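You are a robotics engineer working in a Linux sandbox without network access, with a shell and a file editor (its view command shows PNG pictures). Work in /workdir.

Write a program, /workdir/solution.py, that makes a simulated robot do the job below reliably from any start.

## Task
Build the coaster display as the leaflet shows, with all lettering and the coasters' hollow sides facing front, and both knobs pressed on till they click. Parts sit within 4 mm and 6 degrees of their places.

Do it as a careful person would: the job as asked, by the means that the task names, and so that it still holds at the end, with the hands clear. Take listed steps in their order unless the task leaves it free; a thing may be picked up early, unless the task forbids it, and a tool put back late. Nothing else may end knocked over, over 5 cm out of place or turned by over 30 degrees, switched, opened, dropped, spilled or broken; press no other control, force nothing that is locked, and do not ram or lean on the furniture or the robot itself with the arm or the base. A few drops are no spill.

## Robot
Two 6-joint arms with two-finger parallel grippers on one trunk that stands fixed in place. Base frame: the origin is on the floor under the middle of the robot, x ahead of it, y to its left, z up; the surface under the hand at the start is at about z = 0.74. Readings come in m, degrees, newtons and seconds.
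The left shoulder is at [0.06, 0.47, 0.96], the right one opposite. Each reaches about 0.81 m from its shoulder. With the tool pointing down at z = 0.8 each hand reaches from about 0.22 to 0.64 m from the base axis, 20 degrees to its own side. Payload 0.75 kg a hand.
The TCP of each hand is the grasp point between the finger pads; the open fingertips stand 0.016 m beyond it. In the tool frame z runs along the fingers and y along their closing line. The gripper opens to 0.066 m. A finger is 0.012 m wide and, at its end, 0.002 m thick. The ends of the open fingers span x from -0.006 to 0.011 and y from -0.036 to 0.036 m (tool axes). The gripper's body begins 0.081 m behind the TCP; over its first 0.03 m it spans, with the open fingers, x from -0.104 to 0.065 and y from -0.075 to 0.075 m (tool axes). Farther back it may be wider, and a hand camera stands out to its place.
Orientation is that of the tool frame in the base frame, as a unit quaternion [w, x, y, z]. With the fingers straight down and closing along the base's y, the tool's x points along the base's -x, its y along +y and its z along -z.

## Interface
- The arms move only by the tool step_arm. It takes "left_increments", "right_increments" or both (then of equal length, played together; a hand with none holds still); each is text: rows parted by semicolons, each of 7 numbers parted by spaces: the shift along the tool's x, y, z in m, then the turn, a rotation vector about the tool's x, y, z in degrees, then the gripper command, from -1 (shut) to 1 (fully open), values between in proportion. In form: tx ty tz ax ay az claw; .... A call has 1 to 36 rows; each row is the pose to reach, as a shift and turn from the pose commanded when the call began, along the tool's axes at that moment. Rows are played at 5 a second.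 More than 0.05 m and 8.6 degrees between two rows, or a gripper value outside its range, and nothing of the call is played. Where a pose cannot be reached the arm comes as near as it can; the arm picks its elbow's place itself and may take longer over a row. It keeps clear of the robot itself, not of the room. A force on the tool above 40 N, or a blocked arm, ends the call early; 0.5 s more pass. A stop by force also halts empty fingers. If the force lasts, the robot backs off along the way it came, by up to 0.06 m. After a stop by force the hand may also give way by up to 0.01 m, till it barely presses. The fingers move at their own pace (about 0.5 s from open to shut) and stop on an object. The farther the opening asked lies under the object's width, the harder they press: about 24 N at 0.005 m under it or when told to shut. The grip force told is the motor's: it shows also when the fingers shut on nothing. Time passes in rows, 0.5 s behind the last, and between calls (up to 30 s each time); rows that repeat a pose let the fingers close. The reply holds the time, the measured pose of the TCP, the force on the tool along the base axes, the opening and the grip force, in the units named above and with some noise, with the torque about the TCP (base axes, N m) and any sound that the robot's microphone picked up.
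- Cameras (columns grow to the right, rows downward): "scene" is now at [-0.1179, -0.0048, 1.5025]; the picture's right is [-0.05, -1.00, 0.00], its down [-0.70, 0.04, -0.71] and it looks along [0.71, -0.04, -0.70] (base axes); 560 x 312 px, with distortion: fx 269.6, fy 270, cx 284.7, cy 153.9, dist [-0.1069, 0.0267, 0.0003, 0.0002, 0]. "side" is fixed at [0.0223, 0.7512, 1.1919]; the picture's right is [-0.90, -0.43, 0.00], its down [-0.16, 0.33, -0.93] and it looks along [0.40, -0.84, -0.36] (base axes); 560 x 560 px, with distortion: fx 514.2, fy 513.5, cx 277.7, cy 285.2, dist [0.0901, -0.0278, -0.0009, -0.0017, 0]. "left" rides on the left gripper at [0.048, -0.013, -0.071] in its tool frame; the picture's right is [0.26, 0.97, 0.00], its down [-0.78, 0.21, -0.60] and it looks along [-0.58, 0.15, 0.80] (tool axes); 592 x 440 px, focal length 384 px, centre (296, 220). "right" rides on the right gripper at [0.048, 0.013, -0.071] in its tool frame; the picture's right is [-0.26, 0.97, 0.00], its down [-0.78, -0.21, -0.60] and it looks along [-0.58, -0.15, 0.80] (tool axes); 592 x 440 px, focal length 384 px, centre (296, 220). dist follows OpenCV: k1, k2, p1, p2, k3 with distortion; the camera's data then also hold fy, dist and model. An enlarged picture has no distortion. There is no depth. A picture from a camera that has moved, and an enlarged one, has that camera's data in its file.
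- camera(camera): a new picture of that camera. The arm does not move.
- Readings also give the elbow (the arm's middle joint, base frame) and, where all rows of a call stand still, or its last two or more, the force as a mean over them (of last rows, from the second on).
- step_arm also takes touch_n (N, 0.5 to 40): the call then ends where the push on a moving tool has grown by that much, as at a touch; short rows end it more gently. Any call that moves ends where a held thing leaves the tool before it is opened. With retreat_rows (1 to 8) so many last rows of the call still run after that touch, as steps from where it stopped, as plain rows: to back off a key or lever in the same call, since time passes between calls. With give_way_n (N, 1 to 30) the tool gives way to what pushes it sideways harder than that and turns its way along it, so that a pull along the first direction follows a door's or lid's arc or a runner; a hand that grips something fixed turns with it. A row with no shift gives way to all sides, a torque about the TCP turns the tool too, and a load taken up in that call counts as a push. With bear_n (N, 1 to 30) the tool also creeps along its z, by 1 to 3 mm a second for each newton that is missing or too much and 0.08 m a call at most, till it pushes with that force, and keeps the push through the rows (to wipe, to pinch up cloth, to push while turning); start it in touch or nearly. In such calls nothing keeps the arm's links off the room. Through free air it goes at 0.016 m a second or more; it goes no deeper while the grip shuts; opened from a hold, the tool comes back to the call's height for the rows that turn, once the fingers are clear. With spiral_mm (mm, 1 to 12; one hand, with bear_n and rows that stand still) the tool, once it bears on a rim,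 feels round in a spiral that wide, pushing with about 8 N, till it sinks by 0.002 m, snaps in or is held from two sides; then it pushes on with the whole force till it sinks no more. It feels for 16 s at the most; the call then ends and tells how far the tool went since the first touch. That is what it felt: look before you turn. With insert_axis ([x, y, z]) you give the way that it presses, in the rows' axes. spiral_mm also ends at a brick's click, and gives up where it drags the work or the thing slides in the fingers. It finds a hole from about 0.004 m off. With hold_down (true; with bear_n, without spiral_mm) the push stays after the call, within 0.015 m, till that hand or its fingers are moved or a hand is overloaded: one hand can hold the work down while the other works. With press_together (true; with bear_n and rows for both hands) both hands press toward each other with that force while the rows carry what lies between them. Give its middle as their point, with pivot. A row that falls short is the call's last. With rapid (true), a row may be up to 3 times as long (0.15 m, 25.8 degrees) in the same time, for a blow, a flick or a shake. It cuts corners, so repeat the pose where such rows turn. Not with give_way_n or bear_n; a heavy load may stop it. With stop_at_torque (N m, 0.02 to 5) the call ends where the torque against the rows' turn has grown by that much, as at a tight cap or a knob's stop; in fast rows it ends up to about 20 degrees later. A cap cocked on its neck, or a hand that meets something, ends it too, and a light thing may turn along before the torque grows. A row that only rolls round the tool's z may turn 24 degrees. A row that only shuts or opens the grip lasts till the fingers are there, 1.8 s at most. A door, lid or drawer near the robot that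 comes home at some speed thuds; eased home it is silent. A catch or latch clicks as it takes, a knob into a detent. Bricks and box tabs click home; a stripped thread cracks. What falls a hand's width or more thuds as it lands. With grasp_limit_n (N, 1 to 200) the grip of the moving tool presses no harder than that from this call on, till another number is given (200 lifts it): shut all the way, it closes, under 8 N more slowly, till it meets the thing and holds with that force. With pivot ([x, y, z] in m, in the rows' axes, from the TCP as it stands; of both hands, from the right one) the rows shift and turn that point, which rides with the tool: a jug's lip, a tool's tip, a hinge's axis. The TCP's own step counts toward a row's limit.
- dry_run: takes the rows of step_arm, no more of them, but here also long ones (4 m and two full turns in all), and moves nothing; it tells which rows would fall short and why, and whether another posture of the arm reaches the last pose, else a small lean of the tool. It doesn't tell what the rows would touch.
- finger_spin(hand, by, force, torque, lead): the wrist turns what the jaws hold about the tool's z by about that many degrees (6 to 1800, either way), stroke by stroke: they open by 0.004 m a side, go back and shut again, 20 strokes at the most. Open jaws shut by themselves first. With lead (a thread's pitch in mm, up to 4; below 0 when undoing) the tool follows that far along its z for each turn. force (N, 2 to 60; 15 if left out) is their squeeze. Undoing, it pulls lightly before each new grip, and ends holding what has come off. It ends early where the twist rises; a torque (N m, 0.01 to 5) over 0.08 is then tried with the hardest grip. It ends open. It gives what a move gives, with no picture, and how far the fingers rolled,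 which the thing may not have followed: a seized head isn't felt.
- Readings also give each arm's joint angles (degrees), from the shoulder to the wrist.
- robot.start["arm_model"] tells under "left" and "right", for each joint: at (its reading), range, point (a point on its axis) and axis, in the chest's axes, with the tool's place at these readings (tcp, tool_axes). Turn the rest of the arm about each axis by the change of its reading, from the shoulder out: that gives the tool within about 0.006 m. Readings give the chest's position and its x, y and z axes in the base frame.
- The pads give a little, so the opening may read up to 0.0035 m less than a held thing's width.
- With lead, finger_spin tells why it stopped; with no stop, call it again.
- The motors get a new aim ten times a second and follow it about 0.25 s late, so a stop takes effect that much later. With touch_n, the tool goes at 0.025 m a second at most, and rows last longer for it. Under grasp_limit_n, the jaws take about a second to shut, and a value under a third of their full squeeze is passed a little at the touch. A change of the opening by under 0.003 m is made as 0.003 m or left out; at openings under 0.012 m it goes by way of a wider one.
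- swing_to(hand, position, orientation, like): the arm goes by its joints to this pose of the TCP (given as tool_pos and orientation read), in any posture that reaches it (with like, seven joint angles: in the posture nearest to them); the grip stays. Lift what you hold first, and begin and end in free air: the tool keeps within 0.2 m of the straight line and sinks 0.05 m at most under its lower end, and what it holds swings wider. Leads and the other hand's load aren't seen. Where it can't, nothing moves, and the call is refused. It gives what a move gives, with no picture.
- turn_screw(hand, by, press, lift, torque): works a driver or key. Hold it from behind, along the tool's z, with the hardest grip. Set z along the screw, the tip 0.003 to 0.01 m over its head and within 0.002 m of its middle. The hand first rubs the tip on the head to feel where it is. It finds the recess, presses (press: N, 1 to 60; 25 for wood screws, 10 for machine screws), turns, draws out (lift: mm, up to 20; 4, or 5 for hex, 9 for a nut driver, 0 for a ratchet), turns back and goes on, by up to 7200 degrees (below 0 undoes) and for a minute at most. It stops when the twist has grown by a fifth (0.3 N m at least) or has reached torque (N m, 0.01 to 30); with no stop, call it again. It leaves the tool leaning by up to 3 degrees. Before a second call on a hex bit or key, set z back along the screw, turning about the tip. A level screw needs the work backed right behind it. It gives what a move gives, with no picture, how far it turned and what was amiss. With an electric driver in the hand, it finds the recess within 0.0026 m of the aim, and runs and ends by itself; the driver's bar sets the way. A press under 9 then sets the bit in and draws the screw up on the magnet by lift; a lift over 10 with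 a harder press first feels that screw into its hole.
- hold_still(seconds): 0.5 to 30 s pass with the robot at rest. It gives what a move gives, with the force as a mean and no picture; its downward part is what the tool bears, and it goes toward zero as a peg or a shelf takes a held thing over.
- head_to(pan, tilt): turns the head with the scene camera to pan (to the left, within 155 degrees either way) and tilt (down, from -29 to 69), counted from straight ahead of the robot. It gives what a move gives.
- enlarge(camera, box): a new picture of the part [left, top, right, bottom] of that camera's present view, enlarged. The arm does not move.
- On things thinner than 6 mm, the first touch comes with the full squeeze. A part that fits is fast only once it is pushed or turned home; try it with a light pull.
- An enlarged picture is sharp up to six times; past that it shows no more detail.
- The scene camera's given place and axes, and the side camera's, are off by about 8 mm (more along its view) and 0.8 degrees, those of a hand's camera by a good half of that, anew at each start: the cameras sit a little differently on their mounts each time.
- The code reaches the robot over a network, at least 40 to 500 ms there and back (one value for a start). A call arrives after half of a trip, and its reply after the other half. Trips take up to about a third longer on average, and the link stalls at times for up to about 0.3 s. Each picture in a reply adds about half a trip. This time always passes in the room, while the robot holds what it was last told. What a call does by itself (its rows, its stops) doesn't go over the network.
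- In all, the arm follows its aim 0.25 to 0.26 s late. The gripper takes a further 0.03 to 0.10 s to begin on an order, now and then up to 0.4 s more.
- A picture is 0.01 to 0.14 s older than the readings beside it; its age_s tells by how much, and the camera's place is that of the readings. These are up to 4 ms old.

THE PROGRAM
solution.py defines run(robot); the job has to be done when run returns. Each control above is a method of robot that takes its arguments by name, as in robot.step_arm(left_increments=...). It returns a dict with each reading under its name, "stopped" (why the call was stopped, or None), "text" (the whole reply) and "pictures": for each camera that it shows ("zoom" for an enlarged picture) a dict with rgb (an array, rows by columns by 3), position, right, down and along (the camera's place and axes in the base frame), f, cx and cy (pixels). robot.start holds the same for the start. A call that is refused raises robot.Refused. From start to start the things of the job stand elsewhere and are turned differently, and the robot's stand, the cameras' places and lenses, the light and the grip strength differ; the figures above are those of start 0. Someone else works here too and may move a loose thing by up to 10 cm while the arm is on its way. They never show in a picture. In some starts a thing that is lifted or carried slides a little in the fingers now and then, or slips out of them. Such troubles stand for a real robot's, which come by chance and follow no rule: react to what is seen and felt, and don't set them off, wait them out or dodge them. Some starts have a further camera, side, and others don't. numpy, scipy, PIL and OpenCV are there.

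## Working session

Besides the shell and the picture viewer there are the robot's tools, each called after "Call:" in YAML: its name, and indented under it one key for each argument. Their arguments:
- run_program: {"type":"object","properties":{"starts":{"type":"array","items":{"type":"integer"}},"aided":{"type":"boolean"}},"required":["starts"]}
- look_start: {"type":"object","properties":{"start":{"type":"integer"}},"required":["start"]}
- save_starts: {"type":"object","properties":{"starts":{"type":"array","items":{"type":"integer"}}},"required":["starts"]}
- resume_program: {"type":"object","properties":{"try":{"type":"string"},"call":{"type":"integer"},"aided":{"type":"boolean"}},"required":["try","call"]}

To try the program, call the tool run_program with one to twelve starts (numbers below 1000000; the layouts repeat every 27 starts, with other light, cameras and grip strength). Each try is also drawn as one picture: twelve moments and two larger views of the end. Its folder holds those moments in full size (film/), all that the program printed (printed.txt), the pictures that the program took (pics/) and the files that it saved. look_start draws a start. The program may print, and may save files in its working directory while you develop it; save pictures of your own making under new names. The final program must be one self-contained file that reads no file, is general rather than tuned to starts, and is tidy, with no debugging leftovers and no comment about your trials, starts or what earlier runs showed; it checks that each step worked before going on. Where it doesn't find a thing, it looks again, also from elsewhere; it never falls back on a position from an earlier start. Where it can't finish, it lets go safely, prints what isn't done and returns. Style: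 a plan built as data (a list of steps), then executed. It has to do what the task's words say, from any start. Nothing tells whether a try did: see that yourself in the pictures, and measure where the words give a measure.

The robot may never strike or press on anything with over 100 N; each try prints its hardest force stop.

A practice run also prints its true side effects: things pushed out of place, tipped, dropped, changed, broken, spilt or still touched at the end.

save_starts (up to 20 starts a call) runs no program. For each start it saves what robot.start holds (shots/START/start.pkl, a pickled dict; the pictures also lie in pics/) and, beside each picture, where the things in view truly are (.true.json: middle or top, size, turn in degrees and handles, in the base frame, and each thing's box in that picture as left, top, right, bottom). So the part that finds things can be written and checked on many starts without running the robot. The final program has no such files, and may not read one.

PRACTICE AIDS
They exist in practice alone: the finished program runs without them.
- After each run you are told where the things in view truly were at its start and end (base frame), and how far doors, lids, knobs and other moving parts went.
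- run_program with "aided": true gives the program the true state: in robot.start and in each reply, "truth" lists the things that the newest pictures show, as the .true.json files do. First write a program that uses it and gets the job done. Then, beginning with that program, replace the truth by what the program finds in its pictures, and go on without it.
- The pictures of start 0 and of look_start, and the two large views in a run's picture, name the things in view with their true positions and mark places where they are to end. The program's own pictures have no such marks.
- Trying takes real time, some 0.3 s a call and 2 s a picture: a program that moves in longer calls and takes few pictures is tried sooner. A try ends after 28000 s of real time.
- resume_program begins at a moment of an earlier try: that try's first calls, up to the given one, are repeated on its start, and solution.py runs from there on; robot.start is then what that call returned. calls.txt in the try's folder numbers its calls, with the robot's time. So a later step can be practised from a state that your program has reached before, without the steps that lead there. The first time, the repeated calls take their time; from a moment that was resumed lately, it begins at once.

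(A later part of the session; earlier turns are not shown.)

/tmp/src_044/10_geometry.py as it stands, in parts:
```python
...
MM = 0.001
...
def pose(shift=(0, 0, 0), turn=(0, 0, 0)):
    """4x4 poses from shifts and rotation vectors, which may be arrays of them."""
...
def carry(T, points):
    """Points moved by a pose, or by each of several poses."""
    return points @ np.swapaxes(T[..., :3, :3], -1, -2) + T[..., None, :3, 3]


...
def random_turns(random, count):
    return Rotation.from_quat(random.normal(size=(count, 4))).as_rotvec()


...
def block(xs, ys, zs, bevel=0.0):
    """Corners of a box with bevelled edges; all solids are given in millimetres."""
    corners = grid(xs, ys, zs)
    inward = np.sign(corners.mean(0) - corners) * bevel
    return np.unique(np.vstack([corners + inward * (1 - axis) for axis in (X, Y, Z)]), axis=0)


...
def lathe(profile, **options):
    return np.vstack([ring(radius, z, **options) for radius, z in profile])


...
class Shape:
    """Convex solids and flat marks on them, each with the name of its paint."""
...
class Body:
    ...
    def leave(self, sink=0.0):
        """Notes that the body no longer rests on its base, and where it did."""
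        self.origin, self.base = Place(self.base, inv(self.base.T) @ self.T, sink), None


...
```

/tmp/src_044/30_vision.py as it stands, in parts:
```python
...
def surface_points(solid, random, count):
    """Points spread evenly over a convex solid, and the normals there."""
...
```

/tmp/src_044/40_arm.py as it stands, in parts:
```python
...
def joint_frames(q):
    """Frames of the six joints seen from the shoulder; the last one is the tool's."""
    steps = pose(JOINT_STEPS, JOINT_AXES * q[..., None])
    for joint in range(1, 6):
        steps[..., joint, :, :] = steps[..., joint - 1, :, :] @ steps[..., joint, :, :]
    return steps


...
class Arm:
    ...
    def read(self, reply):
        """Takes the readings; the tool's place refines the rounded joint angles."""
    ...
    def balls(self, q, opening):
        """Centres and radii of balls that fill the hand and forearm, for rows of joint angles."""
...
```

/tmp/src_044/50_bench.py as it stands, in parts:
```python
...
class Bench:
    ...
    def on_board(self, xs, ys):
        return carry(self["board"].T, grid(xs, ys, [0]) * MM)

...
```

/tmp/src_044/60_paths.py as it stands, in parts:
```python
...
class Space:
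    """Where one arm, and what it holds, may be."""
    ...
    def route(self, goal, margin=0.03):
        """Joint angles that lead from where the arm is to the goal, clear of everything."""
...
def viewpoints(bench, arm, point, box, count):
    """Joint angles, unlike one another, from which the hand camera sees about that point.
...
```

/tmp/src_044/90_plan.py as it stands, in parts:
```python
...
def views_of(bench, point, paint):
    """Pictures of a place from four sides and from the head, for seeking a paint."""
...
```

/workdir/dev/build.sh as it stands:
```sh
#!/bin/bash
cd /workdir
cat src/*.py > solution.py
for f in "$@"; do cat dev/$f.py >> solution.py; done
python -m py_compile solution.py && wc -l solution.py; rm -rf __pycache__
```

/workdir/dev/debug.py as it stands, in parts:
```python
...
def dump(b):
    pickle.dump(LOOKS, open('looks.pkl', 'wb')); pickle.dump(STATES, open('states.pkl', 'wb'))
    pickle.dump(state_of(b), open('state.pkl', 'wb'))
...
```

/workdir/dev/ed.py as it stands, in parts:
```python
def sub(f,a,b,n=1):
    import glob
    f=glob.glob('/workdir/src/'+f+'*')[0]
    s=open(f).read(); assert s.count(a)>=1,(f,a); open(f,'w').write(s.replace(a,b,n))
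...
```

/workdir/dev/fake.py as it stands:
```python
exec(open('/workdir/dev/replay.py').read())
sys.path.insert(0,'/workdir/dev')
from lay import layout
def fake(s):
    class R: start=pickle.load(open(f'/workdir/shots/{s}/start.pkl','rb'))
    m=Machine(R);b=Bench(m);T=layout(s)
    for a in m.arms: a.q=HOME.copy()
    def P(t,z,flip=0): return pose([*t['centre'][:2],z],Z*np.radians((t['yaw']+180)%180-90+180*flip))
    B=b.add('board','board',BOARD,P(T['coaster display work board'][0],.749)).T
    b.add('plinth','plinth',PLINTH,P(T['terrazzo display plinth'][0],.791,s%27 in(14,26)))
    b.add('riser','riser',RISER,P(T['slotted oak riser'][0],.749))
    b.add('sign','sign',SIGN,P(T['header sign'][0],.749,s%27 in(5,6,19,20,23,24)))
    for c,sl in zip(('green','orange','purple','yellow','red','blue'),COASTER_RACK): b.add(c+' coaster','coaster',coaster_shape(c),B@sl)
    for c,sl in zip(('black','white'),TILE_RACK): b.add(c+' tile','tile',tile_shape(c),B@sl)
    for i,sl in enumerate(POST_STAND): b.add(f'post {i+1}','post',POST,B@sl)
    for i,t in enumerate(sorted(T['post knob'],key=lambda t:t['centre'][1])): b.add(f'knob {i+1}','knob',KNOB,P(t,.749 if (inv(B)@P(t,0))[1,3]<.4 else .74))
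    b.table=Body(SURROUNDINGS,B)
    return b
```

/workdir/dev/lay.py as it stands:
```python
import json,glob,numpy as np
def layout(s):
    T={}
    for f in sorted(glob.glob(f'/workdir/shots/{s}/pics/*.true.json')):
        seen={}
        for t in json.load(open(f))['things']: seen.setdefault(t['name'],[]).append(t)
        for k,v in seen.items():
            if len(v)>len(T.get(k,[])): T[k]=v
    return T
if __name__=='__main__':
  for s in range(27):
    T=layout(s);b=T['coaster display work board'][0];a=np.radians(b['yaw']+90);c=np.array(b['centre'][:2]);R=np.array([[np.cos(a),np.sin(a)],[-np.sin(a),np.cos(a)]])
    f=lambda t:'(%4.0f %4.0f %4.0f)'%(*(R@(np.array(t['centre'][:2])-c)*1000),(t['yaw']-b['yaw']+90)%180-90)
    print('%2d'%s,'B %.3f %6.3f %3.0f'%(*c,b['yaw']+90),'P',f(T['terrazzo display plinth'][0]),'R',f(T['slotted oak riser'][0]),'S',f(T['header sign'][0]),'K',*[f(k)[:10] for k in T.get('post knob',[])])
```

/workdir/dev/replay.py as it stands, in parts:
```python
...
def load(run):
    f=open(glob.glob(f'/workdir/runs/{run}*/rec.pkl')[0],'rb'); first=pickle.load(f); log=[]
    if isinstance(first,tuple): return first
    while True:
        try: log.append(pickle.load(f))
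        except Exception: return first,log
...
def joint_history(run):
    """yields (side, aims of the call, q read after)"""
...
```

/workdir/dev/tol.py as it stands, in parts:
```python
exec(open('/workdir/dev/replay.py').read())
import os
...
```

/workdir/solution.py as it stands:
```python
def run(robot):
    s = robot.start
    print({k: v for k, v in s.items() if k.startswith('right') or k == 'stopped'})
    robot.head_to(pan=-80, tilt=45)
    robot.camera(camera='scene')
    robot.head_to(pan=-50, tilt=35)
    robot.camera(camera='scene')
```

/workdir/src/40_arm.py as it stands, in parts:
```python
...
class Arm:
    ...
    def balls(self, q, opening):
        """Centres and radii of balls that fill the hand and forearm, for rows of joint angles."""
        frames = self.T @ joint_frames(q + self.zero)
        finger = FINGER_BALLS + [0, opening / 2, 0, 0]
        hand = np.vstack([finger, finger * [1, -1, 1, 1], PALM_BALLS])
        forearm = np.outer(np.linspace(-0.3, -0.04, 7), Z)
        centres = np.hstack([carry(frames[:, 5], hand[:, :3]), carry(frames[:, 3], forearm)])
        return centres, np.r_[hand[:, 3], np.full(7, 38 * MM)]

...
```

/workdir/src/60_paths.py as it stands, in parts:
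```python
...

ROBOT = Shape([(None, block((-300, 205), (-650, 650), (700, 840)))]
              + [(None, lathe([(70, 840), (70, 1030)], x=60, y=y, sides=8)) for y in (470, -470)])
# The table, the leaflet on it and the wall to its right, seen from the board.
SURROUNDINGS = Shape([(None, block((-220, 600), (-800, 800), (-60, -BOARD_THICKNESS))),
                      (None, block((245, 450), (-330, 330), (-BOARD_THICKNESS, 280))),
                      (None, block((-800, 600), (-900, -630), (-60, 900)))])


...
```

View /tmp/w.png

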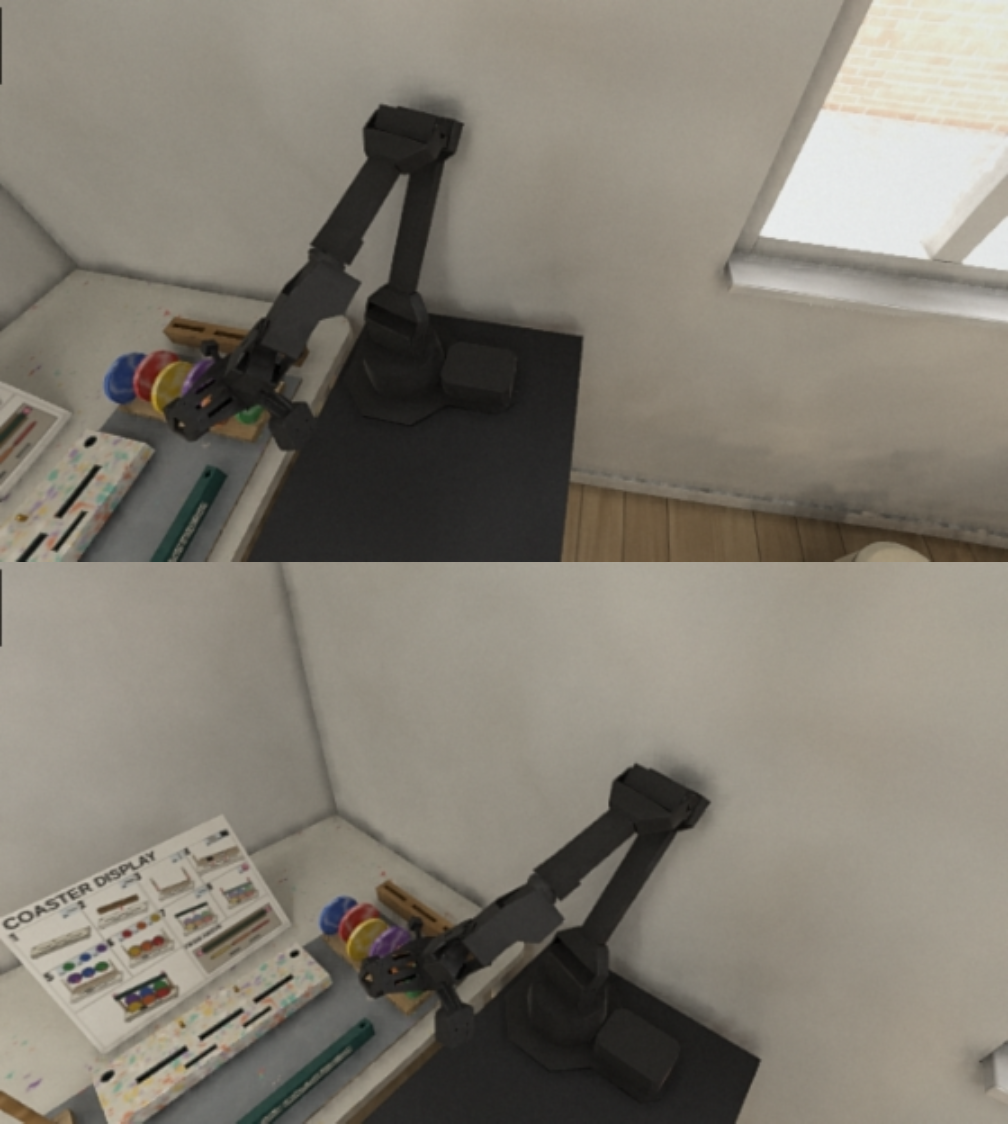

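```bash
cd /workdir; dev/build.sh; python3 - <<'EOF'
import json,glob,numpy as np,cv2
names=set()
for f in glob.glob('shots/30[0-9]/pics/*.true.json'):
    d=json.load(open(f))
    d=d if isinstance(d,list) else d.get('things',d)
    for t in d: names.add(t['name'])
print(names)
c=json.load(open('runs/047_start2042/pics/182_scene.json'));print(c)
def ray(c,u,v):
    K=np.array([[c['f'],0,c['cx']],[0,c.get('fy',c['f']),c['cy']],[0,0,1]])
    x,y=cv2.undistortPoints(np.array([[[u,v]]],float),K,np.array(c['dist']))[0,0]
    return np.array(c['right'])*x+np.array(c['down'])*y+np.array(c['along'])
def hit(c,u,v,z):
    r=ray(c,u,v);p=np.array(c['position']);return (p+r*(z-p[2])/r[2]).round(3)
for n,u,v,z in [('floor',572,485,0),('floor',1000,540,0),('deck corner',583,336,.82),('deck edge',430,314,.82),('table corner',77,270,.74),('table near',340,317,.74)]: print(n,hit(c,u/1.8,v/1.8,z))
EOF
```

```text
2340 solution.py
{'slotted oak riser', 'header sign', 'yellow display coaster', 'blue display coaster', 'green display coaster', 'coaster display work board', 'orange display coaster', 'black price tile', 'post knob', 'red display coaster', 'terrazzo display plinth', 'purple display coaster', 'white price tile', 'sign post'}
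{'position': [-0.1915, -0.0871, 1.5017], 'right': [-0.9848, -0.1737, 0.0001], 'down': [-0.1228, 0.6962, -0.7073], 'along': [0.1228, -0.6966, -0.7069], 'f': 247.4, 'cx': 284.7, 'cy': 153.9, 'fy': 247.8, 'dist': [-0.1069, 0.0267, 0.0003, 0.0002, 0], 'model': 'radial', 'age_s': 0.021}
floor [-0.293 -0.644  0.   ]
floor [-1.682 -0.664  0.   ]
deck corner [-0.234 -0.625  0.82 ]
deck edge [ 0.072 -0.627  0.82 ]
table corner [ 1.104 -0.66   0.74 ]
table near [ 0.302 -0.645  0.74 ]
```

```bash
cd /workdir; python3 - <<'EOF'
import json,glob,numpy as np,cv2,sys
sys.path.insert(0,'dev')
from lay import layout
# top-down view at table height, in the board's frame, for each layout
ims=[]
for s in range(324,351):
    c=json.load(open(f'shots/{s}/pics/000_scene.json'));im=cv2.imread(f'shots/{s}/pics/000_scene.png')
    B=layout(s)['coaster display work board'][0];a=np.radians((B['yaw']+180)%180-90)
    xs=np.arange(0.62,-0.26,-0.004);ys=np.arange(-0.3,-0.86,-0.004)
    X,Y=np.meshgrid(xs,ys,indexing='ij')
    P=np.stack([B['centre'][0]+X*np.cos(a)-Y*np.sin(a),B['centre'][1]+X*np.sin(a)+Y*np.cos(a),0*X+.74],-1)
    R=np.array([c['right'],c['down'],c['along']]);L=(P-c['position'])@R.T
    K=np.array([[c['f'],0,c['cx']],[0,c.get('fy',c['f']),c['cy']],[0,0,1]])
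    uv=cv2.projectPoints(L.reshape(-1,3),np.zeros(3),np.zeros(3),K,np.array(c['dist'],float))[0].reshape(*X.shape,2).astype('f4')
    o=cv2.remap(im,uv[...,0],uv[...,1],cv2.INTER_CUBIC)
    for y,col in((-.59,(0,0,255)),(-.63,(255,0,0))):
        j=int(round((-0.3-y)/.004));o[::6,j]=col
    cv2.putText(o,'%d %.0f'%(s%27,B['centre'][1]*1000),(2,12),0,.4,(0,128,0),1)
    ims.append(o)
cv2.imwrite('/tmp/w.png',cv2.resize(np.vstack([np.hstack(ims[i:i+9]) for i in(0,9,18)]),None,fx=1.3,fy=1.3))
EOF
```

```text
(no output)
```

View /tmp/w.png

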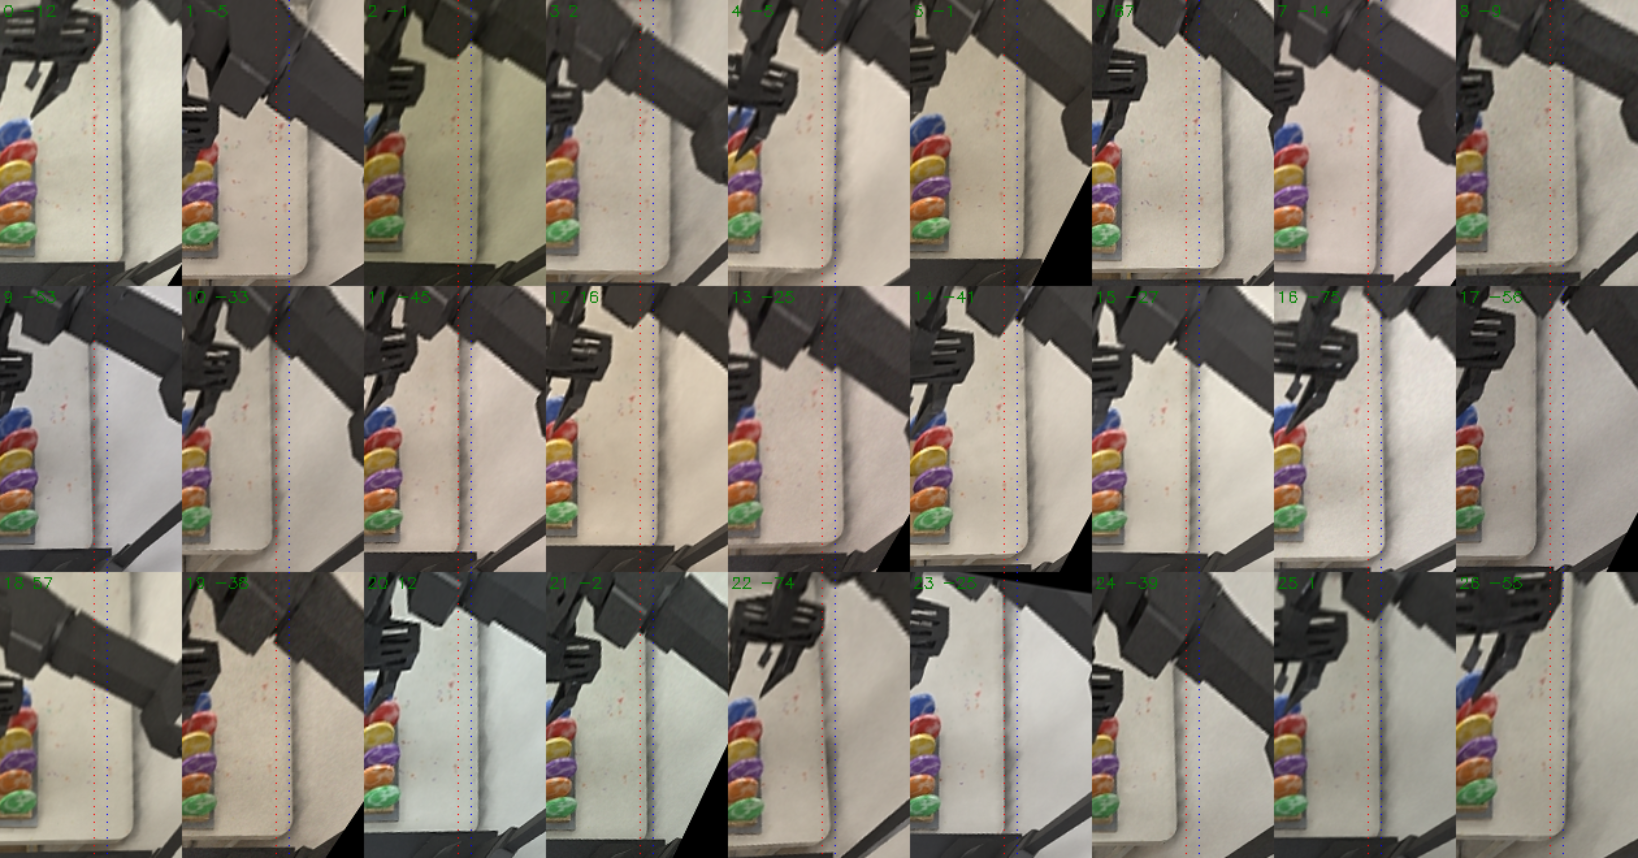

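```bash
cd /workdir; cat > dev/wall.py <<'EOF'
import json,glob,numpy as np,cv2,sys,pickle
sys.path.insert(0,'dev')
from lay import layout
res={}
for s in range(300,380):
    c=json.load(open(f'shots/{s}/pics/000_scene.json'));im=cv2.imread(f'shots/{s}/pics/000_scene.png')
    B=layout(s)['coaster display work board'][0];a=np.radians((B['yaw']+180)%180-90)
    xs=np.arange(-0.1,0.06,0.004);ys=np.arange(-0.5,-0.76,-0.002)
    X,Y=np.meshgrid(xs,ys,indexing='ij')
    P=np.stack([B['centre'][0]+X*np.cos(a)-Y*np.sin(a),B['centre'][1]+X*np.sin(a)+Y*np.cos(a),0*X+.74],-1)
    R=np.array([c['right'],c['down'],c['along']]);L=(P-c['position'])@R.T
    K=np.array([[c['f'],0,c['cx']],[0,c.get('fy',c['f']),c['cy']],[0,0,1]])
    uv=cv2.projectPoints(L.reshape(-1,3),np.zeros(3),np.zeros(3),K,np.array(c['dist'],float))[0].reshape(*X.shape,2).astype('f4')
    o=np.median(cv2.remap(im,uv[...,0],uv[...,1],cv2.INTER_CUBIC).mean(-1),0)
    g=o[3:]-o[:-3]; g[o[3:]<70]=0
    e=ys[g.argmin()+1]
    # distance of the edge line from the deck's front corner
    n=np.array([-np.sin(a),np.cos(a)]); line=np.array(B['centre'][:2])@n+e
    res.setdefault(s%27,[]).append((e*1000,np.degrees(a),(line-np.array([.2,-.625])@n)*1000,(line-np.array([-.234,-.625])@n)*1000,B['centre'][1]*1000))
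for k in sorted(res): print(k,np.median(res[k],0).round(0),np.ptp(res[k],axis=0)[[0,4]].round(0))
pickle.dump({k:np.median(v,0) for k,v in res.items()},open('/tmp/wall.pkl','wb'))
EOF
python3 dev/wall.py
```

```text
0 [-672.   -1.  -55.  -48.  -12.] [28.  0.]
1 [-692.    0.  -71.  -71.   -5.] [12.  1.]
2 [-647.    1.  -26.  -34.   -0.] [2. 1.]
3 [-678.    1.  -56.  -63.    2.] [18.  0.]
4 [-620.    2.  -11.  -26.   -5.] [24.  0.]
5 [-634.    0.  -10.  -10.   -1.] [16.  0.]
6 [-712.   -1.    4.   12.   87.] [14.  0.]
7 [-628.    1.  -21.  -28.  -14.] [38.  0.]
8 [-674.   -1.  -53.  -46.   -9.] [36.  0.]
9 [-586.   -1.  -10.   -3.  -53.] [8. 0.]
10 [-578.    0.   14.   14.  -33.] [22.  0.]
11 [-608.    0.  -28.  -28.  -45.] [22.  0.]
12 [-654.    0.  -13.  -13.   16.] [18.  0.]
13 [-664.    0.  -64.  -64.  -25.] [32.  0.]
14 [-636.   -1.  -48.  -40.  -41.] [46.  0.]
15 [-612.    1.  -18.  -25.  -27.] [30.  0.]
16 [-644.   -1.  -89.  -82.  -75.] [14.  0.]
17 [-566.    1.   -2.   -9.  -56.] [24.  0.]
18 [-700.   -1.  -13.   -6.   57.] [8. 0.]
19 [-658.   -1.  -67.  -59.  -38.] [28.  0.]
20 [-644.    0.   -7.   -7.   12.] [18.  0.]
21 [-636.    0.  -13.  -13.   -2.] [40.  0.]
22 [-606.   -2.  -46.  -31.  -74.] [42.  0.]
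23 [-606.    0.   -6.   -6.  -25.] [38.  0.]
24 [-590.    0.   -4.   -4.  -39.] [54.  0.]
25 [-622.    0.    4.    4.    1.] [12.  0.]
26 [-636.    1.  -71.  -79.  -55.] [8. 0.]
```

```bash
cd /workdir; cat > dev/crook.py <<'EOF'
exec(open('/workdir/dev/replay.py').read())
from multiprocessing import Pool
def one(d):
    run=d.split('/')[-2]
    try:
        lo=0;hi=0;lh=0
        for s,old,aims,q,r in joint_history(run):
            F=joint_frames(aims)
            c=carry(F[:,1],np.array([[0,0,.3]]))[:,0]
            if s=='right':
                lo=min(lo,c[:,1].min()-.47)
                a=Arm.__new__(Arm);a.T=pose([.06,-.47,.96]);a.zero=0
                C,R=a.balls(aims,.066);lh=min(lh,(C[...,1]-R)[:,:-7].min())
            else: hi=max(hi,c[:,1].max()+.47)
        return run,round(lo,3),round(lh,3),round(hi,3)
    except Exception as e: return run,repr(e)[:30]
ds=sorted(glob.glob('/workdir/runs/0[34]*/rec.pkl'))
with Pool(4) as p: out=[x for x in p.map(one,ds) if len(x)==4]
print(len(out))
print(sorted(out,key=lambda x:x[1])[:14]);print(sorted(out,key=lambda x:x[2])[:14]);print(sorted(out,key=lambda x:-x[3])[:4])
EOF
nproc; time python3 dev/crook.py
```

```text
2
48
[('031_start150', np.float64(-0.62), np.float64(-0.562), np.float64(0.703)), ('030_start150', np.float64(-0.6), np.float64(-0.62), np.float64(0.589)), ('031_start134', np.float64(-0.59), np.float64(-0.65), np.float64(0.563)), ('032_start83', np.float64(-0.589), np.float64(-0.55), np.float64(0.642)), ('032_start110', np.float64(-0.583), np.float64(-0.596), np.float64(0.554)), ('030_start83', np.float64(-0.575), np.float64(-0.553), np.float64(0.535)), ('038_start176', np.float64(-0.575), np.float64(-0.63), np.float64(0.555)), ('030_start110', np.float64(-0.571), np.float64(-0.588), np.float64(0.566)),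 ('033_start174', np.float64(-0.564), np.float64(-0.572), np.float64(0.537)), ('038_start188', np.float64(-0.562), np.float64(-0.648), np.float64(0.646)), ('032_start161', np.float64(-0.56), np.float64(-0.65), np.float64(0.594)), ('038_start74', np.float64(-0.556), np.float64(-0.58), np.float64(0.53)), ('033_start171', np.float64(-0.554), np.float64(-0.583), np.float64(0.599)), ('044_start333', np.float64(-0.554), np.float64(-0.582), np.float64(0.6))]
[('038_start70', np.float64(-0.526), np.float64(-0.66), np.float64(0.593)), ('044_start205', np.float64(-0.541), np.float64(-0.659), np.float64(0.552)), ('032_start134', np.float64(-0.552), np.float64(-0.657), np.float64(0.553)), ('031_start134', np.float64(-0.59), np.float64(-0.65), np.float64(0.563)), ('031_start161', np.float64(-0.539), np.float64(-0.65), np.float64(0.562)), ('032_start161', np.float64(-0.56), np.float64(-0.65), np.float64(0.594)), ('030_start161', np.float64(-0.516), np.float64(-0.649), np.float64(0.562)), ('033_start188', np.float64(-0.514), np.float64(-0.649), np.float64(0.554)), ('038_start188', np.float64(-0.562), np.float64(-0.648), np.float64(0.646)), ('033_start176', np.float64(-0.546), np.float64(-0.631), np.float64(0.551)), ('038_start176', np.float64(-0.575), np.float64(-0.63), np.float64(0.555)), ('030_start122', np.float64(-0.534), np.float64(-0.621), np.float64(0.555)), ('030_start150', np.float64(-0.6), np.float64(-0.62), np.float64(0.589)), ('033_start185', np.float64(-0.545), np.float64(-0.612), np.float64(0.587))]
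[('031_start150', np.float64(-0.62), np.float64(-0.562), np.float64(0.703)), ('031_start110', np.float64(-0.544), np.float64(-0.588), np.float64(0.673)), ('030_start111', np.float64(-0.548), np.float64(-0.556), np.float64(0.648)), ('038_start188', np.float64(-0.562), np.float64(-0.648), np.float64(0.646))]
real	0m11.:00s
user	0m14.139s
sys	0m5.483s
```

```bash
cd /workdir; cat dev/feas.py; cat dev/ed.py; head -30 /tmp/feas_b.txt | cut -c1-200; grep -n "default_rng" src/*.py
```

```text
exec(open('/workdir/dev/fake.py').read())
from multiprocessing import Pool
real=print
def one(s):
    global move,slide_plinth,print,locate
    out=[]; print=lambda *a:None
    b=fake(s); locate=lambda *a:None
    def move(bench,part,way):
        if not np.isfinite(way.cost): out.append('!!'+part.name); return
        if way.cost>2 or way.place.base.kind in('board','') or part.kind=='knob': out.append('%s %s %.1f'%(part.name.replace(' ','')[:5],way.arm.side[0],way.cost))
        part.T,part.base=way.place.T,way.place.base
    def slide_plinth(bench,goal,lifted=False):
        for arm in bench.arms:
            try:
                h,hold=best_handle(bench,arm,goal,HANDLES); out.append('%s%d'%('pin' if h is HANDLES[0] else 'WALL',round(np.degrees(np.arccos(-hold[2,2])))))
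            except Failed: out.append('!!plinth')
        bench['plinth'].T=goal
    for action,*names in PLAN[3:-1]:
        if action is mount and b[names[0]].kind != "knob":
            source = np.mean([b[name].T[1, 3] for name in names])
            names.sort(key=lambda name: -abs(place_of(b, name).T[1, 3] - source))
        for a in [[n] for n in names] or [[]]: action(b,*a)
    return '%d: '%s+', '.join(out)
with Pool(8) as p:
    for l in p.imap(one,[int(a) for a in sys.argv[1:]] or range(27)): real(l)
def sub(f,a,b,n=1):
    import glob
    f=glob.glob('/workdir/src/'+f+'*')[0]
    s=open(f).read(); assert s.count(a)>=1,(f,a); open(f,'w').write(s.replace(a,b,n))
def cut(f,a,b,new=''):
    import glob
    f=glob.glob('/workdir/src/'+f+'*')[0]
    s=open(f).read(); i=s.index(a); j=s.index(b,i) if b else len(s); open(f,'w').write(s[:i]+new+s[j:])
0: riser r 1.1, sign l 1.2, pin30, pin40, knob1 l 5.4, knob1 r 2.7, knob2 l 0.8
1: riser r 1.1, sign l 1.2, pin40, pin40, knob1 l 5.4, knob1 r 2.7, knob2 l 0.8
2: riser r 1.1, sign l 1.2, pin30, pin40, knob1 l 5.4, knob1 r 2.7, knob2 l 0.8
3: riser l 1.1, sign r 1.2, pin40, pin50, knob1 l 5.4, knob1 r 2.7, knob2 l 0.8
4: riser l 1.4, sign l 2.3, WALL25, WALL20, post1 l 2.1, knob1 l 4.4, knob1 r 1.7, knob2 l 0.8
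5: riser r 1.1, sign l 1.2, pin30, pin40, knob1 l 5.4, knob1 r 2.7, knob2 l 0.8
6: riser l 1.1, sign l 1.2, pin30, WALL30, knob1 l 2.7, knob2 l 0.8
7: riser r 1.1, sign l 1.2, pin30, pin40, knob1 l 5.4, knob1 r 2.7, knob2 l 0.8
8: riser l 3.2, sign r 1.2, WALL15, pin40, knob1 l 5.5, knob1 r 2.8, knob2 l 0.8
9: riser r 1.1, sign l 1.3, pin40, pin20, knob1 l 5.3, knob1 r 2.6, knob2 l 0.8
10: riser r 1.1, sign l 1.7, WALL35, pin40, knob1 l 4.4, knob1 r 0.9, knob2 l 0.8
11: riser r 3.5, sign l 1.2, pin40, pin30, knob1 l 5.4, knob1 r 2.7, knob2 l 0.8
12: riser l 1.1, sign r 1.2, pin30, pin40, knob1 l 5.4, knob1 r 2.7, knob2 l 0.8
13: riser r 1.1, sign l 1.2, knob1 l 1.5, pin40, pin40, knob1 l 5.4, knob1 r 2.7, knob2 l 0.8
14: riser r 1.1, sign r 1.1, pin40, pin20, knob1 l 2.0, knob1 r 0.1, knob2 l 0.8
15: riser r 1.1, sign l 1.2, pin30, pin30, knob1 l 5.4, knob1 r 2.7, knob2 l 0.8
16: riser r 1.1, sign r 1.3, WALL35, pin40, knob1 l 4.9, knob1 r 2.2, knob2 l 0.8
17: riser r 1.1, sign l 1.3, WALL25, pin40, knob1 l 5.0, knob1 r 2.3, knob2 l 0.8
18: riser l 1.1, sign r 1.4, pin30, WALL25, knob1 l 4.4, knob2 l 0.8
19: riser r 1.1, sign l 1.2, knob1 l 1.5, pin40, pin40, knob1 l 5.4, knob1 r 2.7, knob2 l 0.8
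20: riser l 1.1, sign r 1.2, pin30, pin40, knob1 l 5.4, knob1 r 2.7, knob2 l 0.8
21: riser r 1.1, sign l 1.2, knob1 l 1.5, WALL15, WALL20, knob1 l 5.4, knob1 r 2.7, knob2 l 0.8
22: riser r 1.1, sign r 1.6, knob1 l 1.5, WALL35, pin40, knob1 l 5.0, knob1 r 2.3, knob2 l 0.8
23: riser r 1.1, sign l 1.2, pin40, pin30, knob1 l 5.4, knob1 r 2.7, knob2 l 0.8
24: riser r 1.2, sign l 3.2, knob1 l 1.5, WALL35, WALL15, post1 l 2.5, knob1 l 4.5, knob1 r 1.8, knob2 l 0.8
25: riser l 1.6, sign r 1.2, pin30, pin40, knob1 l 5.4, knob1 r 2.7, knob2 l 0.8
26: riser r 1.3, sign r 1.2, pin40, pin30, white l 2.5, knob1 l 2.1, knob1 r 0.0, knob2 l 0.8
src/30_vision.py:289:    step, shape, paint, random = 4 * MM, body.shape, body.shape.paints[0], np.random.default_rng(3)
src/60_paths.py:75:        random = np.random.default_rng(0)
src/60_paths.py:107:    random = np.random.default_rng(1)
src/70_choice.py:106:    random, taker, options = np.random.default_rng(2), ways[0].arm, []
```

```bash
cd /workdir; python3 - <<'EOF'
exec(open('dev/ed.py').read())
sub('60','''ROBOT = Shape([(None, block((-300, 205), (-650, 650), (700, 840)))]
              + [(None, lathe([(70, 840), (70, 1030)], x=60, y=y, sides=8)) for y in (470, -470)])
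# The table, the leaflet on it and the wall to its right, seen from the board.
SURROUNDINGS = Shape([(None, block((-220, 600), (-800, 800), (-60, -BOARD_THICKNESS))),
                      (None, block((245, 450), (-330, 330), (-BOARD_THICKNESS, 280))),
                      (None, block((-800, 600), (-900, -630), (-60, 900)))])
''','''# The robot's deck and shoulders, and the wall on its right, which may be as near as the deck's edge.
ROBOT = Shape([(None, block((-300, 205), (-650, 650), (700, 840))),
               (None, block((-500, 1100), (-900, -635), (700, 1700)))]
              + [(None, lathe([(70, 840), (70, 1030)], x=60, y=y, sides=8)) for y in (470, -470)])
# The table and the leaflet on it, seen from the board.
SURROUNDINGS = Shape([(None, block((-220, 600), (-800, 800), (-60, -BOARD_THICKNESS))),
                      (None, block((245, 450), (-330, 330), (-BOARD_THICKNESS, 280)))])
''')
sub('40','''        """Centres and radii of balls that fill the hand and forearm, for rows of joint angles."""''','''        """Centres and radii of balls that fill the hand, the forearm and the upper arm's crook."""''')
sub('40','''        centres = np.hstack([carry(frames[:, 5], hand[:, :3]), carry(frames[:, 3], forearm)])
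        return centres, np.r_[hand[:, 3], np.full(7, 38 * MM)]''','''        centres = np.hstack([carry(frames[:, 5], hand[:, :3]), carry(frames[:, 3], forearm),
                             carry(frames[:, 1], np.outer([LINK], Z))])
        return centres, np.r_[hand[:, 3], np.full(8, 38 * MM)]''')
EOF
sed -n 1,60p src/10_geometry.py; grep -n "def clearance" -A28 src/*.py; (timeout 560 python3 dev/feas.py 14 16 22 26 17 9 10 24 11 > /tmp/feas_c.txt; cat /tmp/feas_c.txt)
```

```text
"""Builds the coaster display with two soft arms, a head camera and two hand cameras.

The program keeps a model of the bench: each thing is a few convex solids with a
pose.  Poses are found, and kept up to date, by fitting the solids' outlines to
the pictures.  The same fit calibrates the head camera and the arms.  Grasps and
paths are chosen in the model.  PLAN, at the end of the file, lists the steps.
"""
import itertools
from contextlib import suppress
from dataclasses import dataclass, replace

import cv2
import numpy as np
from scipy.ndimage import gaussian_filter1d, map_coordinates
from scipy.optimize import least_squares
from scipy.spatial import ConvexHull
from scipy.spatial.transform import Rotation

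MM = 0.001
DEG = np.pi / 180
X, Y, Z = np.eye(3)
inv = np.linalg.inv


class Failed(Exception):
    """A step, or one try at it, did not work."""


# ---------------------------------------------------------------------------
# Poses and solids
# ---------------------------------------------------------------------------

def norm(v, **options):
    return np.linalg.norm(v, axis=-1, **options)


def unit(v):
    return v / (norm(v, keepdims=True) + 1e-12)


def pose(shift=(0, 0, 0), turn=(0, 0, 0)):
    """4x4 poses from shifts and rotation vectors, which may be arrays of them."""
    shift, turn = np.broadcast_arrays(np.array(shift, float), np.array(turn, float))
    T = np.zeros(shift.shape[:-1] + (4, 4))
    matrices = Rotation.from_rotvec(turn.reshape(-1, 3).copy()).as_matrix()
    T[..., :3, :3] = matrices.reshape(shift.shape + (3,))
    T[..., :3, 3] = shift
    T[..., 3, 3] = 1
    return T


def at(x=0.0, y=0.0, z=0.0, yaw=0.0):
    """An upright pose, from millimetres and degrees."""
    return pose(np.array([x, y, z]) * MM, Z * yaw * DEG)


def twist(T):
    """The shift and the rotation vector of poses, as six numbers each."""
    turn = Rotation.from_matrix(T[..., :3, :3].reshape(-1, 3, 3)).as_rotvec()
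    return np.concatenate([T[..., :3, 3], turn.reshape(T.shape[:-2] + (3,))], -1)
src/10_geometry.py:218:def clearance(points, radii, bodies, enough=0.04):
src/10_geometry.py-219-    """Least gap between the bodies and each row of balls (points: rows x balls x 3)."""
src/10_geometry.py-220-    gap = np.full(points.shape[:2], enough)
src/10_geometry.py-221-    for body in bodies:
src/10_geometry.py-222-        rows, balls = np.nonzero(norm(points - body.middle) < body.shape.radius + radii + enough)
src/10_geometry.py-223-        if len(rows):
src/10_geometry.py-224-            local = carry(inv(body.T), points[rows, balls])
src/10_geometry.py-225-            for planes, _, _ in body.shape.hulls:
src/10_geometry.py-226-                distance = (local @ planes[:, :3].T + planes[:, 3]).max(1) - radii[balls]
src/10_geometry.py-227-                gap[rows, balls] = np.minimum(gap[rows, balls], distance)
src/10_geometry.py-228-    return gap.min(1)
src/10_geometry.py-229-
src/10_geometry.py-230-
src/10_geometry.py-231-def gap_between(points, bodies):
src/10_geometry.py-232-    return clearance(points[None], np.zeros(len(points)), bodies)[0]
src/10_geometry.py-233-
src/10_geometry.py-234-
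src/10_geometry.py-235-def best_of(options):
src/10_geometry.py-236-    """Of tuples that begin with a score, the one with the highest."""
src/10_geometry.py-237-    return max(options, key=lambda option: option[0])
14: riser r 1.1, sign l 1.4, pin40, pin20, knob1 l 2.0, knob1 r 0.1, knob2 l 0.8
16: riser r 1.1, sign l 2.5, WALL35, pin40, knob1 l 4.9, knob1 r 2.2, knob2 l 0.8
22: riser r 1.1, sign l 2.4, knob1 l 1.5, WALL35, pin40, knob1 l 5.0, knob1 r 2.3, knob2 l 0.8
26: riser r 1.3, sign l 2.1, pin40, pin30, white l 2.5, knob1 l 2.1, knob1 r 0.0, knob2 l 0.8
17: riser r 1.1, sign l 1.3, WALL25, pin40, knob1 l 5.0, knob1 r 2.3, knob2 l 0.8
9: riser r 1.1, sign l 1.3, pin40, pin20, knob1 l 5.3, knob1 r 2.6, knob2 l 0.8
10: riser r 1.1, sign l 1.7, WALL35, pin40, knob1 l 4.4, knob1 r 0.9, knob2 l 0.8
24: riser r 1.2, sign l 3.2, knob1 l 1.5, WALL35, WALL15, post1 l 2.5, knob1 l 4.5, knob1 r 1.8, knob2 l 0.8
11: riser r 3.5, sign l 1.2, pin40, pin30, knob1 l 5.4, knob1 r 2.7, knob2 l 0.8
```

```bash
cd /workdir; sed -n 283,320p src/30_vision.py; grep -n "random" src/*.py | cut -c1-150
```

```text
    points = np.einsum("nc,nca->na", random.dirichlet([1, 1, 1], count), corners[faces])
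    return points, hull.equations[faces, :3]


def likely_poses(views, body, scene, box, count=12):
    """Poses in a box in which a body covers much of its paint, and little else, in all views."""
    step, shape, paint, random = 4 * MM, body.shape, body.shape.paints[0], np.random.default_rng(3)
    axes = [np.arange(low, high, step) for low, high in box.T]
    cells, size, volumes = grid(*axes), [len(axis) for axis in axes], []
    for view in views:
        like = view.likeness(paint, view.project(cells)[0].reshape(size[0], -1, 2)).ravel()
        volumes.append((1.6 * like - 1) * view.sees(cells, paint, set(scene) - {body}))

    def covering(poses, samples):
        points, normals = surface_points(shape.solids[0] - shape.middle, random, samples)
        places, total = np.moveaxis(carry(poses, points) - cells[0], -1, 0) / step, 0
        for view, volume in zip(views, volumes):
            sight = unit(poses[..., :3, 3] - view.T[:3, 3])
            facing = abs(np.einsum("...a,...ab->...b", sight, poses[..., :3, :3]) @ normals.T)
            total += facing * map_coordinates(volume.reshape(size), places, order=1, cval=-1)
        return np.maximum(total, -0.2).mean(-1)

    middles = random.choice(cells[sum(volumes).argsort()[-int(20000 * shape.radius):]], 60000)
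    poses = pose(middles, random_turns(random, 60000))
    poses = poses[covering(poses, 30).argsort()[-count:]]
    for width in np.geomspace(2, 0.3, 8):
        spread = np.outer(np.linspace(0, width, 200), np.repeat([0.1 * shape.radius, 6 * DEG], 3))
        trials = poses[:, None] @ untwist(random.normal(size=(count, 200, 6)) * spread)
        poses = trials[range(count), covering(trials, 200).argmax(1)]
    return poses @ pose(-shape.middle)
src/10_geometry.py:96:def random_turns(random, count):
src/10_geometry.py:97:    return Rotation.from_quat(random.normal(size=(count, 4))).as_rotvec()
src/30_vision.py:277:def surface_points(solid, random, count):
src/30_vision.py:283:    points = np.einsum("nc,nca->na", random.dirichlet([1, 1, 1], count), corners[faces])
src/30_vision.py:289:    step, shape, paint, random = 4 * MM, body.shape, body.shape.paints[0], np.random.default_rng(3)
src/30_vision.py:297:        points, normals = surface_points(shape.solids[0] - shape.middle, random, samples)
src/30_vision.py:305:    middles = random.choice(cells[sum(volumes).argsort()[-int(20000 * shape.radius):]], 60000)
src/30_vision.py:306:    poses = pose(middles, random_turns(random, 60000))
src/30_vision.py:310:        trials = poses[:, None] @ untwist(random.normal(size=(count, 200, 6)) * spread)
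src/60_paths.py:76:        random = np.random.default_rng(0)
src/60_paths.py:78:            sample = random.uniform(JOINT_LOW, JOINT_HIGH)
src/60_paths.py:79:            sample += random.uniform(0, 0.8) * (random.choice([start, goal, HOME]) - sample)
src/60_paths.py:108:    random = np.random.default_rng(1)
src/60_paths.py:109:    target = point + random.uniform(-1, 1, (3000, 3)) * [0.05, 0.08, 0]
src/60_paths.py:110:    eye = random.uniform(*box, (3000, 3)) * [1, SIDES[arm.side], 1]
src/60_paths.py:112:    right = unit(np.cross(random.normal(size=(3000, 3)), along))
src/70_choice.py:106:    random, taker, options = np.random.default_rng(2), ways[0].arm, []
src/70_choice.py:107:    points = random.uniform([0.38, -0.15, 1.0], [0.55, 0.15, 1.14], (40000, 3))
src/70_choice.py:108:    tools = pose(points, random_turns(random, len(points)))
```

```bash
cd /workdir; python3 - <<'EOF'
exec(open('dev/ed.py').read())
sub('10','inv = np.linalg.inv\n','inv = np.linalg.inv\nRANDOM = np.random.default_rng(1)       # one stream, so that a second try differs from the first\n')
sub('10','def random_turns(random, count):\n    return Rotation.from_quat(random.normal','def random_turns(count):\n    return Rotation.from_quat(RANDOM.normal')
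sub('30','def surface_points(solid, random, count):','def surface_points(solid, count):')
sub('30','step, shape, paint, random = 4 * MM, body.shape, body.shape.paints[0], np.random.default_rng(3)','step, shape, paint = 4 * MM, body.shape, body.shape.paints[0]')
sub('30','shape.middle, random, samples)','shape.middle, samples)')
sub('30','random_turns(random, 60000)','random_turns(60000)')
sub('60','        random = np.random.default_rng(0)\n','')
sub('60','    random = np.random.default_rng(1)\n','')
sub('70','random, taker, options = np.random.default_rng(2), ways[0].arm, []','taker, options = ways[0].arm, []')
sub('70','random_turns(random, len(points))','random_turns(len(points))')
import re,glob
for f in glob.glob('src/[367]0*.py'):
    s=open(f).read(); open(f,'w').write(re.sub(r'(?<![\w.])random\.','RANDOM.',s))
EOF
grep -n -i "random" src/*.py | cut -c1-140; awk 'length>100' src/*.py
cat > dev/tours.py <<'EOF'
exec(open('/workdir/dev/fake.py').read())
from multiprocessing import Pool
def one(s):
    b=fake(s); out=[]
    old=Space.gaps
    for arm in b.arms:
        jobs=[(b["plinth"].middle + Y * SIDES[arm.side] * 0.05,([0.26, -0.05, 0.96], [0.58, 0.36, 1.12]),12)]
        for point in [b['sign'].middle,*b.on_board([0],(220,440,0,-220,-440)),*b.on_board([-150,200],(-600,600))]:
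            if b.arms[int(point[1]<0)] is arm:
                x, y = np.clip([point[0], abs(point[1])], [0.38, 0.1], [0.55, 0.4])
                jobs.append((point,([x - 0.2, y - 0.2, 0.93], [x + 0.12, y + 0.2, 1.1]),4))
        for j in jobs:
            arm.q=HOME.copy()
            try:
                tour=viewpoints(b,arm,*j); n=0
                for q in tour+[HOME]:
                    n+=len(Space(b,arm).route(q))-1; arm.q=q.copy()
                out.append(str(n))
            except Failed as e: out.append('!!'+str(e))
        out.append('|')
    return '%d: '%s+' '.join(out)
with Pool(2) as p:
    for l in p.imap(one,[int(a) for a in sys.argv[1:]] or range(27)): print(l,flush=True)
EOF
time timeout 560 python3 dev/tours.py
```

```text
src/10_geometry.py:23:RANDOM = np.random.default_rng(1)       # one stream, so that a second try differs from the first
src/10_geometry.py:97:def random_turns(count):
src/10_geometry.py:98:    return Rotation.from_quat(RANDOM.normal(size=(count, 4))).as_rotvec()
src/30_vision.py:283:    points = np.einsum("nc,nca->na", RANDOM.dirichlet([1, 1, 1], count), corners[faces])
src/30_vision.py:305:    middles = RANDOM.choice(cells[sum(volumes).argsort()[-int(20000 * shape.radius):]], 60000)
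src/30_vision.py:306:    poses = pose(middles, random_turns(60000))
src/30_vision.py:310:        trials = poses[:, None] @ untwist(RANDOM.normal(size=(count, 200, 6)) * spread)
src/60_paths.py:77:            sample = RANDOM.uniform(JOINT_LOW, JOINT_HIGH)
src/60_paths.py:78:            sample += RANDOM.uniform(0, 0.8) * (RANDOM.choice([start, goal, HOME]) - sample)
src/60_paths.py:107:    target = point + RANDOM.uniform(-1, 1, (3000, 3)) * [0.05, 0.08, 0]
src/60_paths.py:108:    eye = RANDOM.uniform(*box, (3000, 3)) * [1, SIDES[arm.side], 1]
src/60_paths.py:110:    right = unit(np.cross(RANDOM.normal(size=(3000, 3)), along))
src/70_choice.py:107:    points = RANDOM.uniform([0.38, -0.15, 1.0], [0.55, 0.15, 1.14], (40000, 3))
src/70_choice.py:108:    tools = pose(points, random_turns(len(points)))
# The robot's deck and shoulders, and the wall on its right, which may be as near as the deck's edge.
0: 2 0 1 0 2 | 2 0 0 0 0 0 2 |
1: 0 0 1 0 2 | 0 0 0 0 0 0 1 |
2: 0 0 0 0 2 1 | 2 0 0 0 0 1 |
3: 1 0 1 0 0 2 | 0 0 0 0 0 1 |
4: 0 0 2 0 1 | 1 0 0 0 0 0 1 |
5: 0 0 0 0 0 3 | 0 0 0 0 0 3 |
6: 1 0 0 1 0 0 6 | 3 0 0 0 1 |
7: 2 0 1 0 2 | 0 0 0 0 0 0 1 |
8: 1 0 1 2 1 | 0 0 0 1 1 0 1 |
9: 4 0 1 1 2 | 1 2 0 0 0 0 0 |
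10: 2 1 1 0 2 | 0 0 0 0 0 0 0 |
11: 1 0 0 1 2 | 2 0 2 0 0 0 0 |
12: 2 0 0 2 0 0 4 | 1 0 0 0 2 |
13: 1 0 0 0 2 | 0 0 0 0 0 0 1 |
14: 2 0 2 1 2 | 0 0 0 0 0 0 2 |
15: 1 0 0 0 3 | 0 0 0 0 0 0 1 |
16: 0 1 0 0 1 | 0 0 0 0 0 0 0 |
17: 5 0 1 0 1 | 0 0 0 0 0 0 1 |
18: 0 0 0 2 0 0 2 | 1 1 0 0 0 |
19: 2 0 0 0 0 2 | 0 0 0 0 0 1 |
20: 1 0 0 1 0 0 2 | 0 0 1 0 1 |
21: 2 0 0 0 2 | 4 0 0 0 0 0 1 |
22: 3 0 0 1 0 2 | 0 0 0 0 0 1 |
23: 0 0 0 0 3 | 0 0 0 0 0 0 1 |
24: 0 0 1 0 2 | 0 0 0 0 1 0 0 |
25: 2 0 0 1 0 0 4 | 1 1 0 0 2 |
26: 2 0 2 0 0 | 0 0 1 0 0 0 0 |
real	2m44.038s
user	5m20.594s
sys	0m2.190s
```

```bash
cd /workdir; python3 - <<'EOF'
exec(open('dev/ed.py').read())
sub('60',"# The robot's deck and shoulders, and the wall on its right, which may be as near as the deck's edge.","# The robot's deck and shoulders, and the wall on its right, which may almost touch the deck.")
EOF
cat > dev/t6.py <<'EOF'


_set_aside = set_aside
def set_aside(bench, name):
    if name == 'sign' and not hasattr(bench, 'toured'):
        bench.toured = True
        for point in bench.on_board([-100], (-100, -220, -440)):
            views_of(bench, point, 'pink')
        bench['sign'].leave()
    _set_aside(bench, name)
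PLAN[3] = (set_aside, *PLAN[3][1:])
EOF
dev/build.sh debug t3 t6; python3 dev/unused.py 2>&1 | tail -3
```

```text
2479 solution.py
unref local lambda b
unref local lambda b
unref local genexpr .0
```

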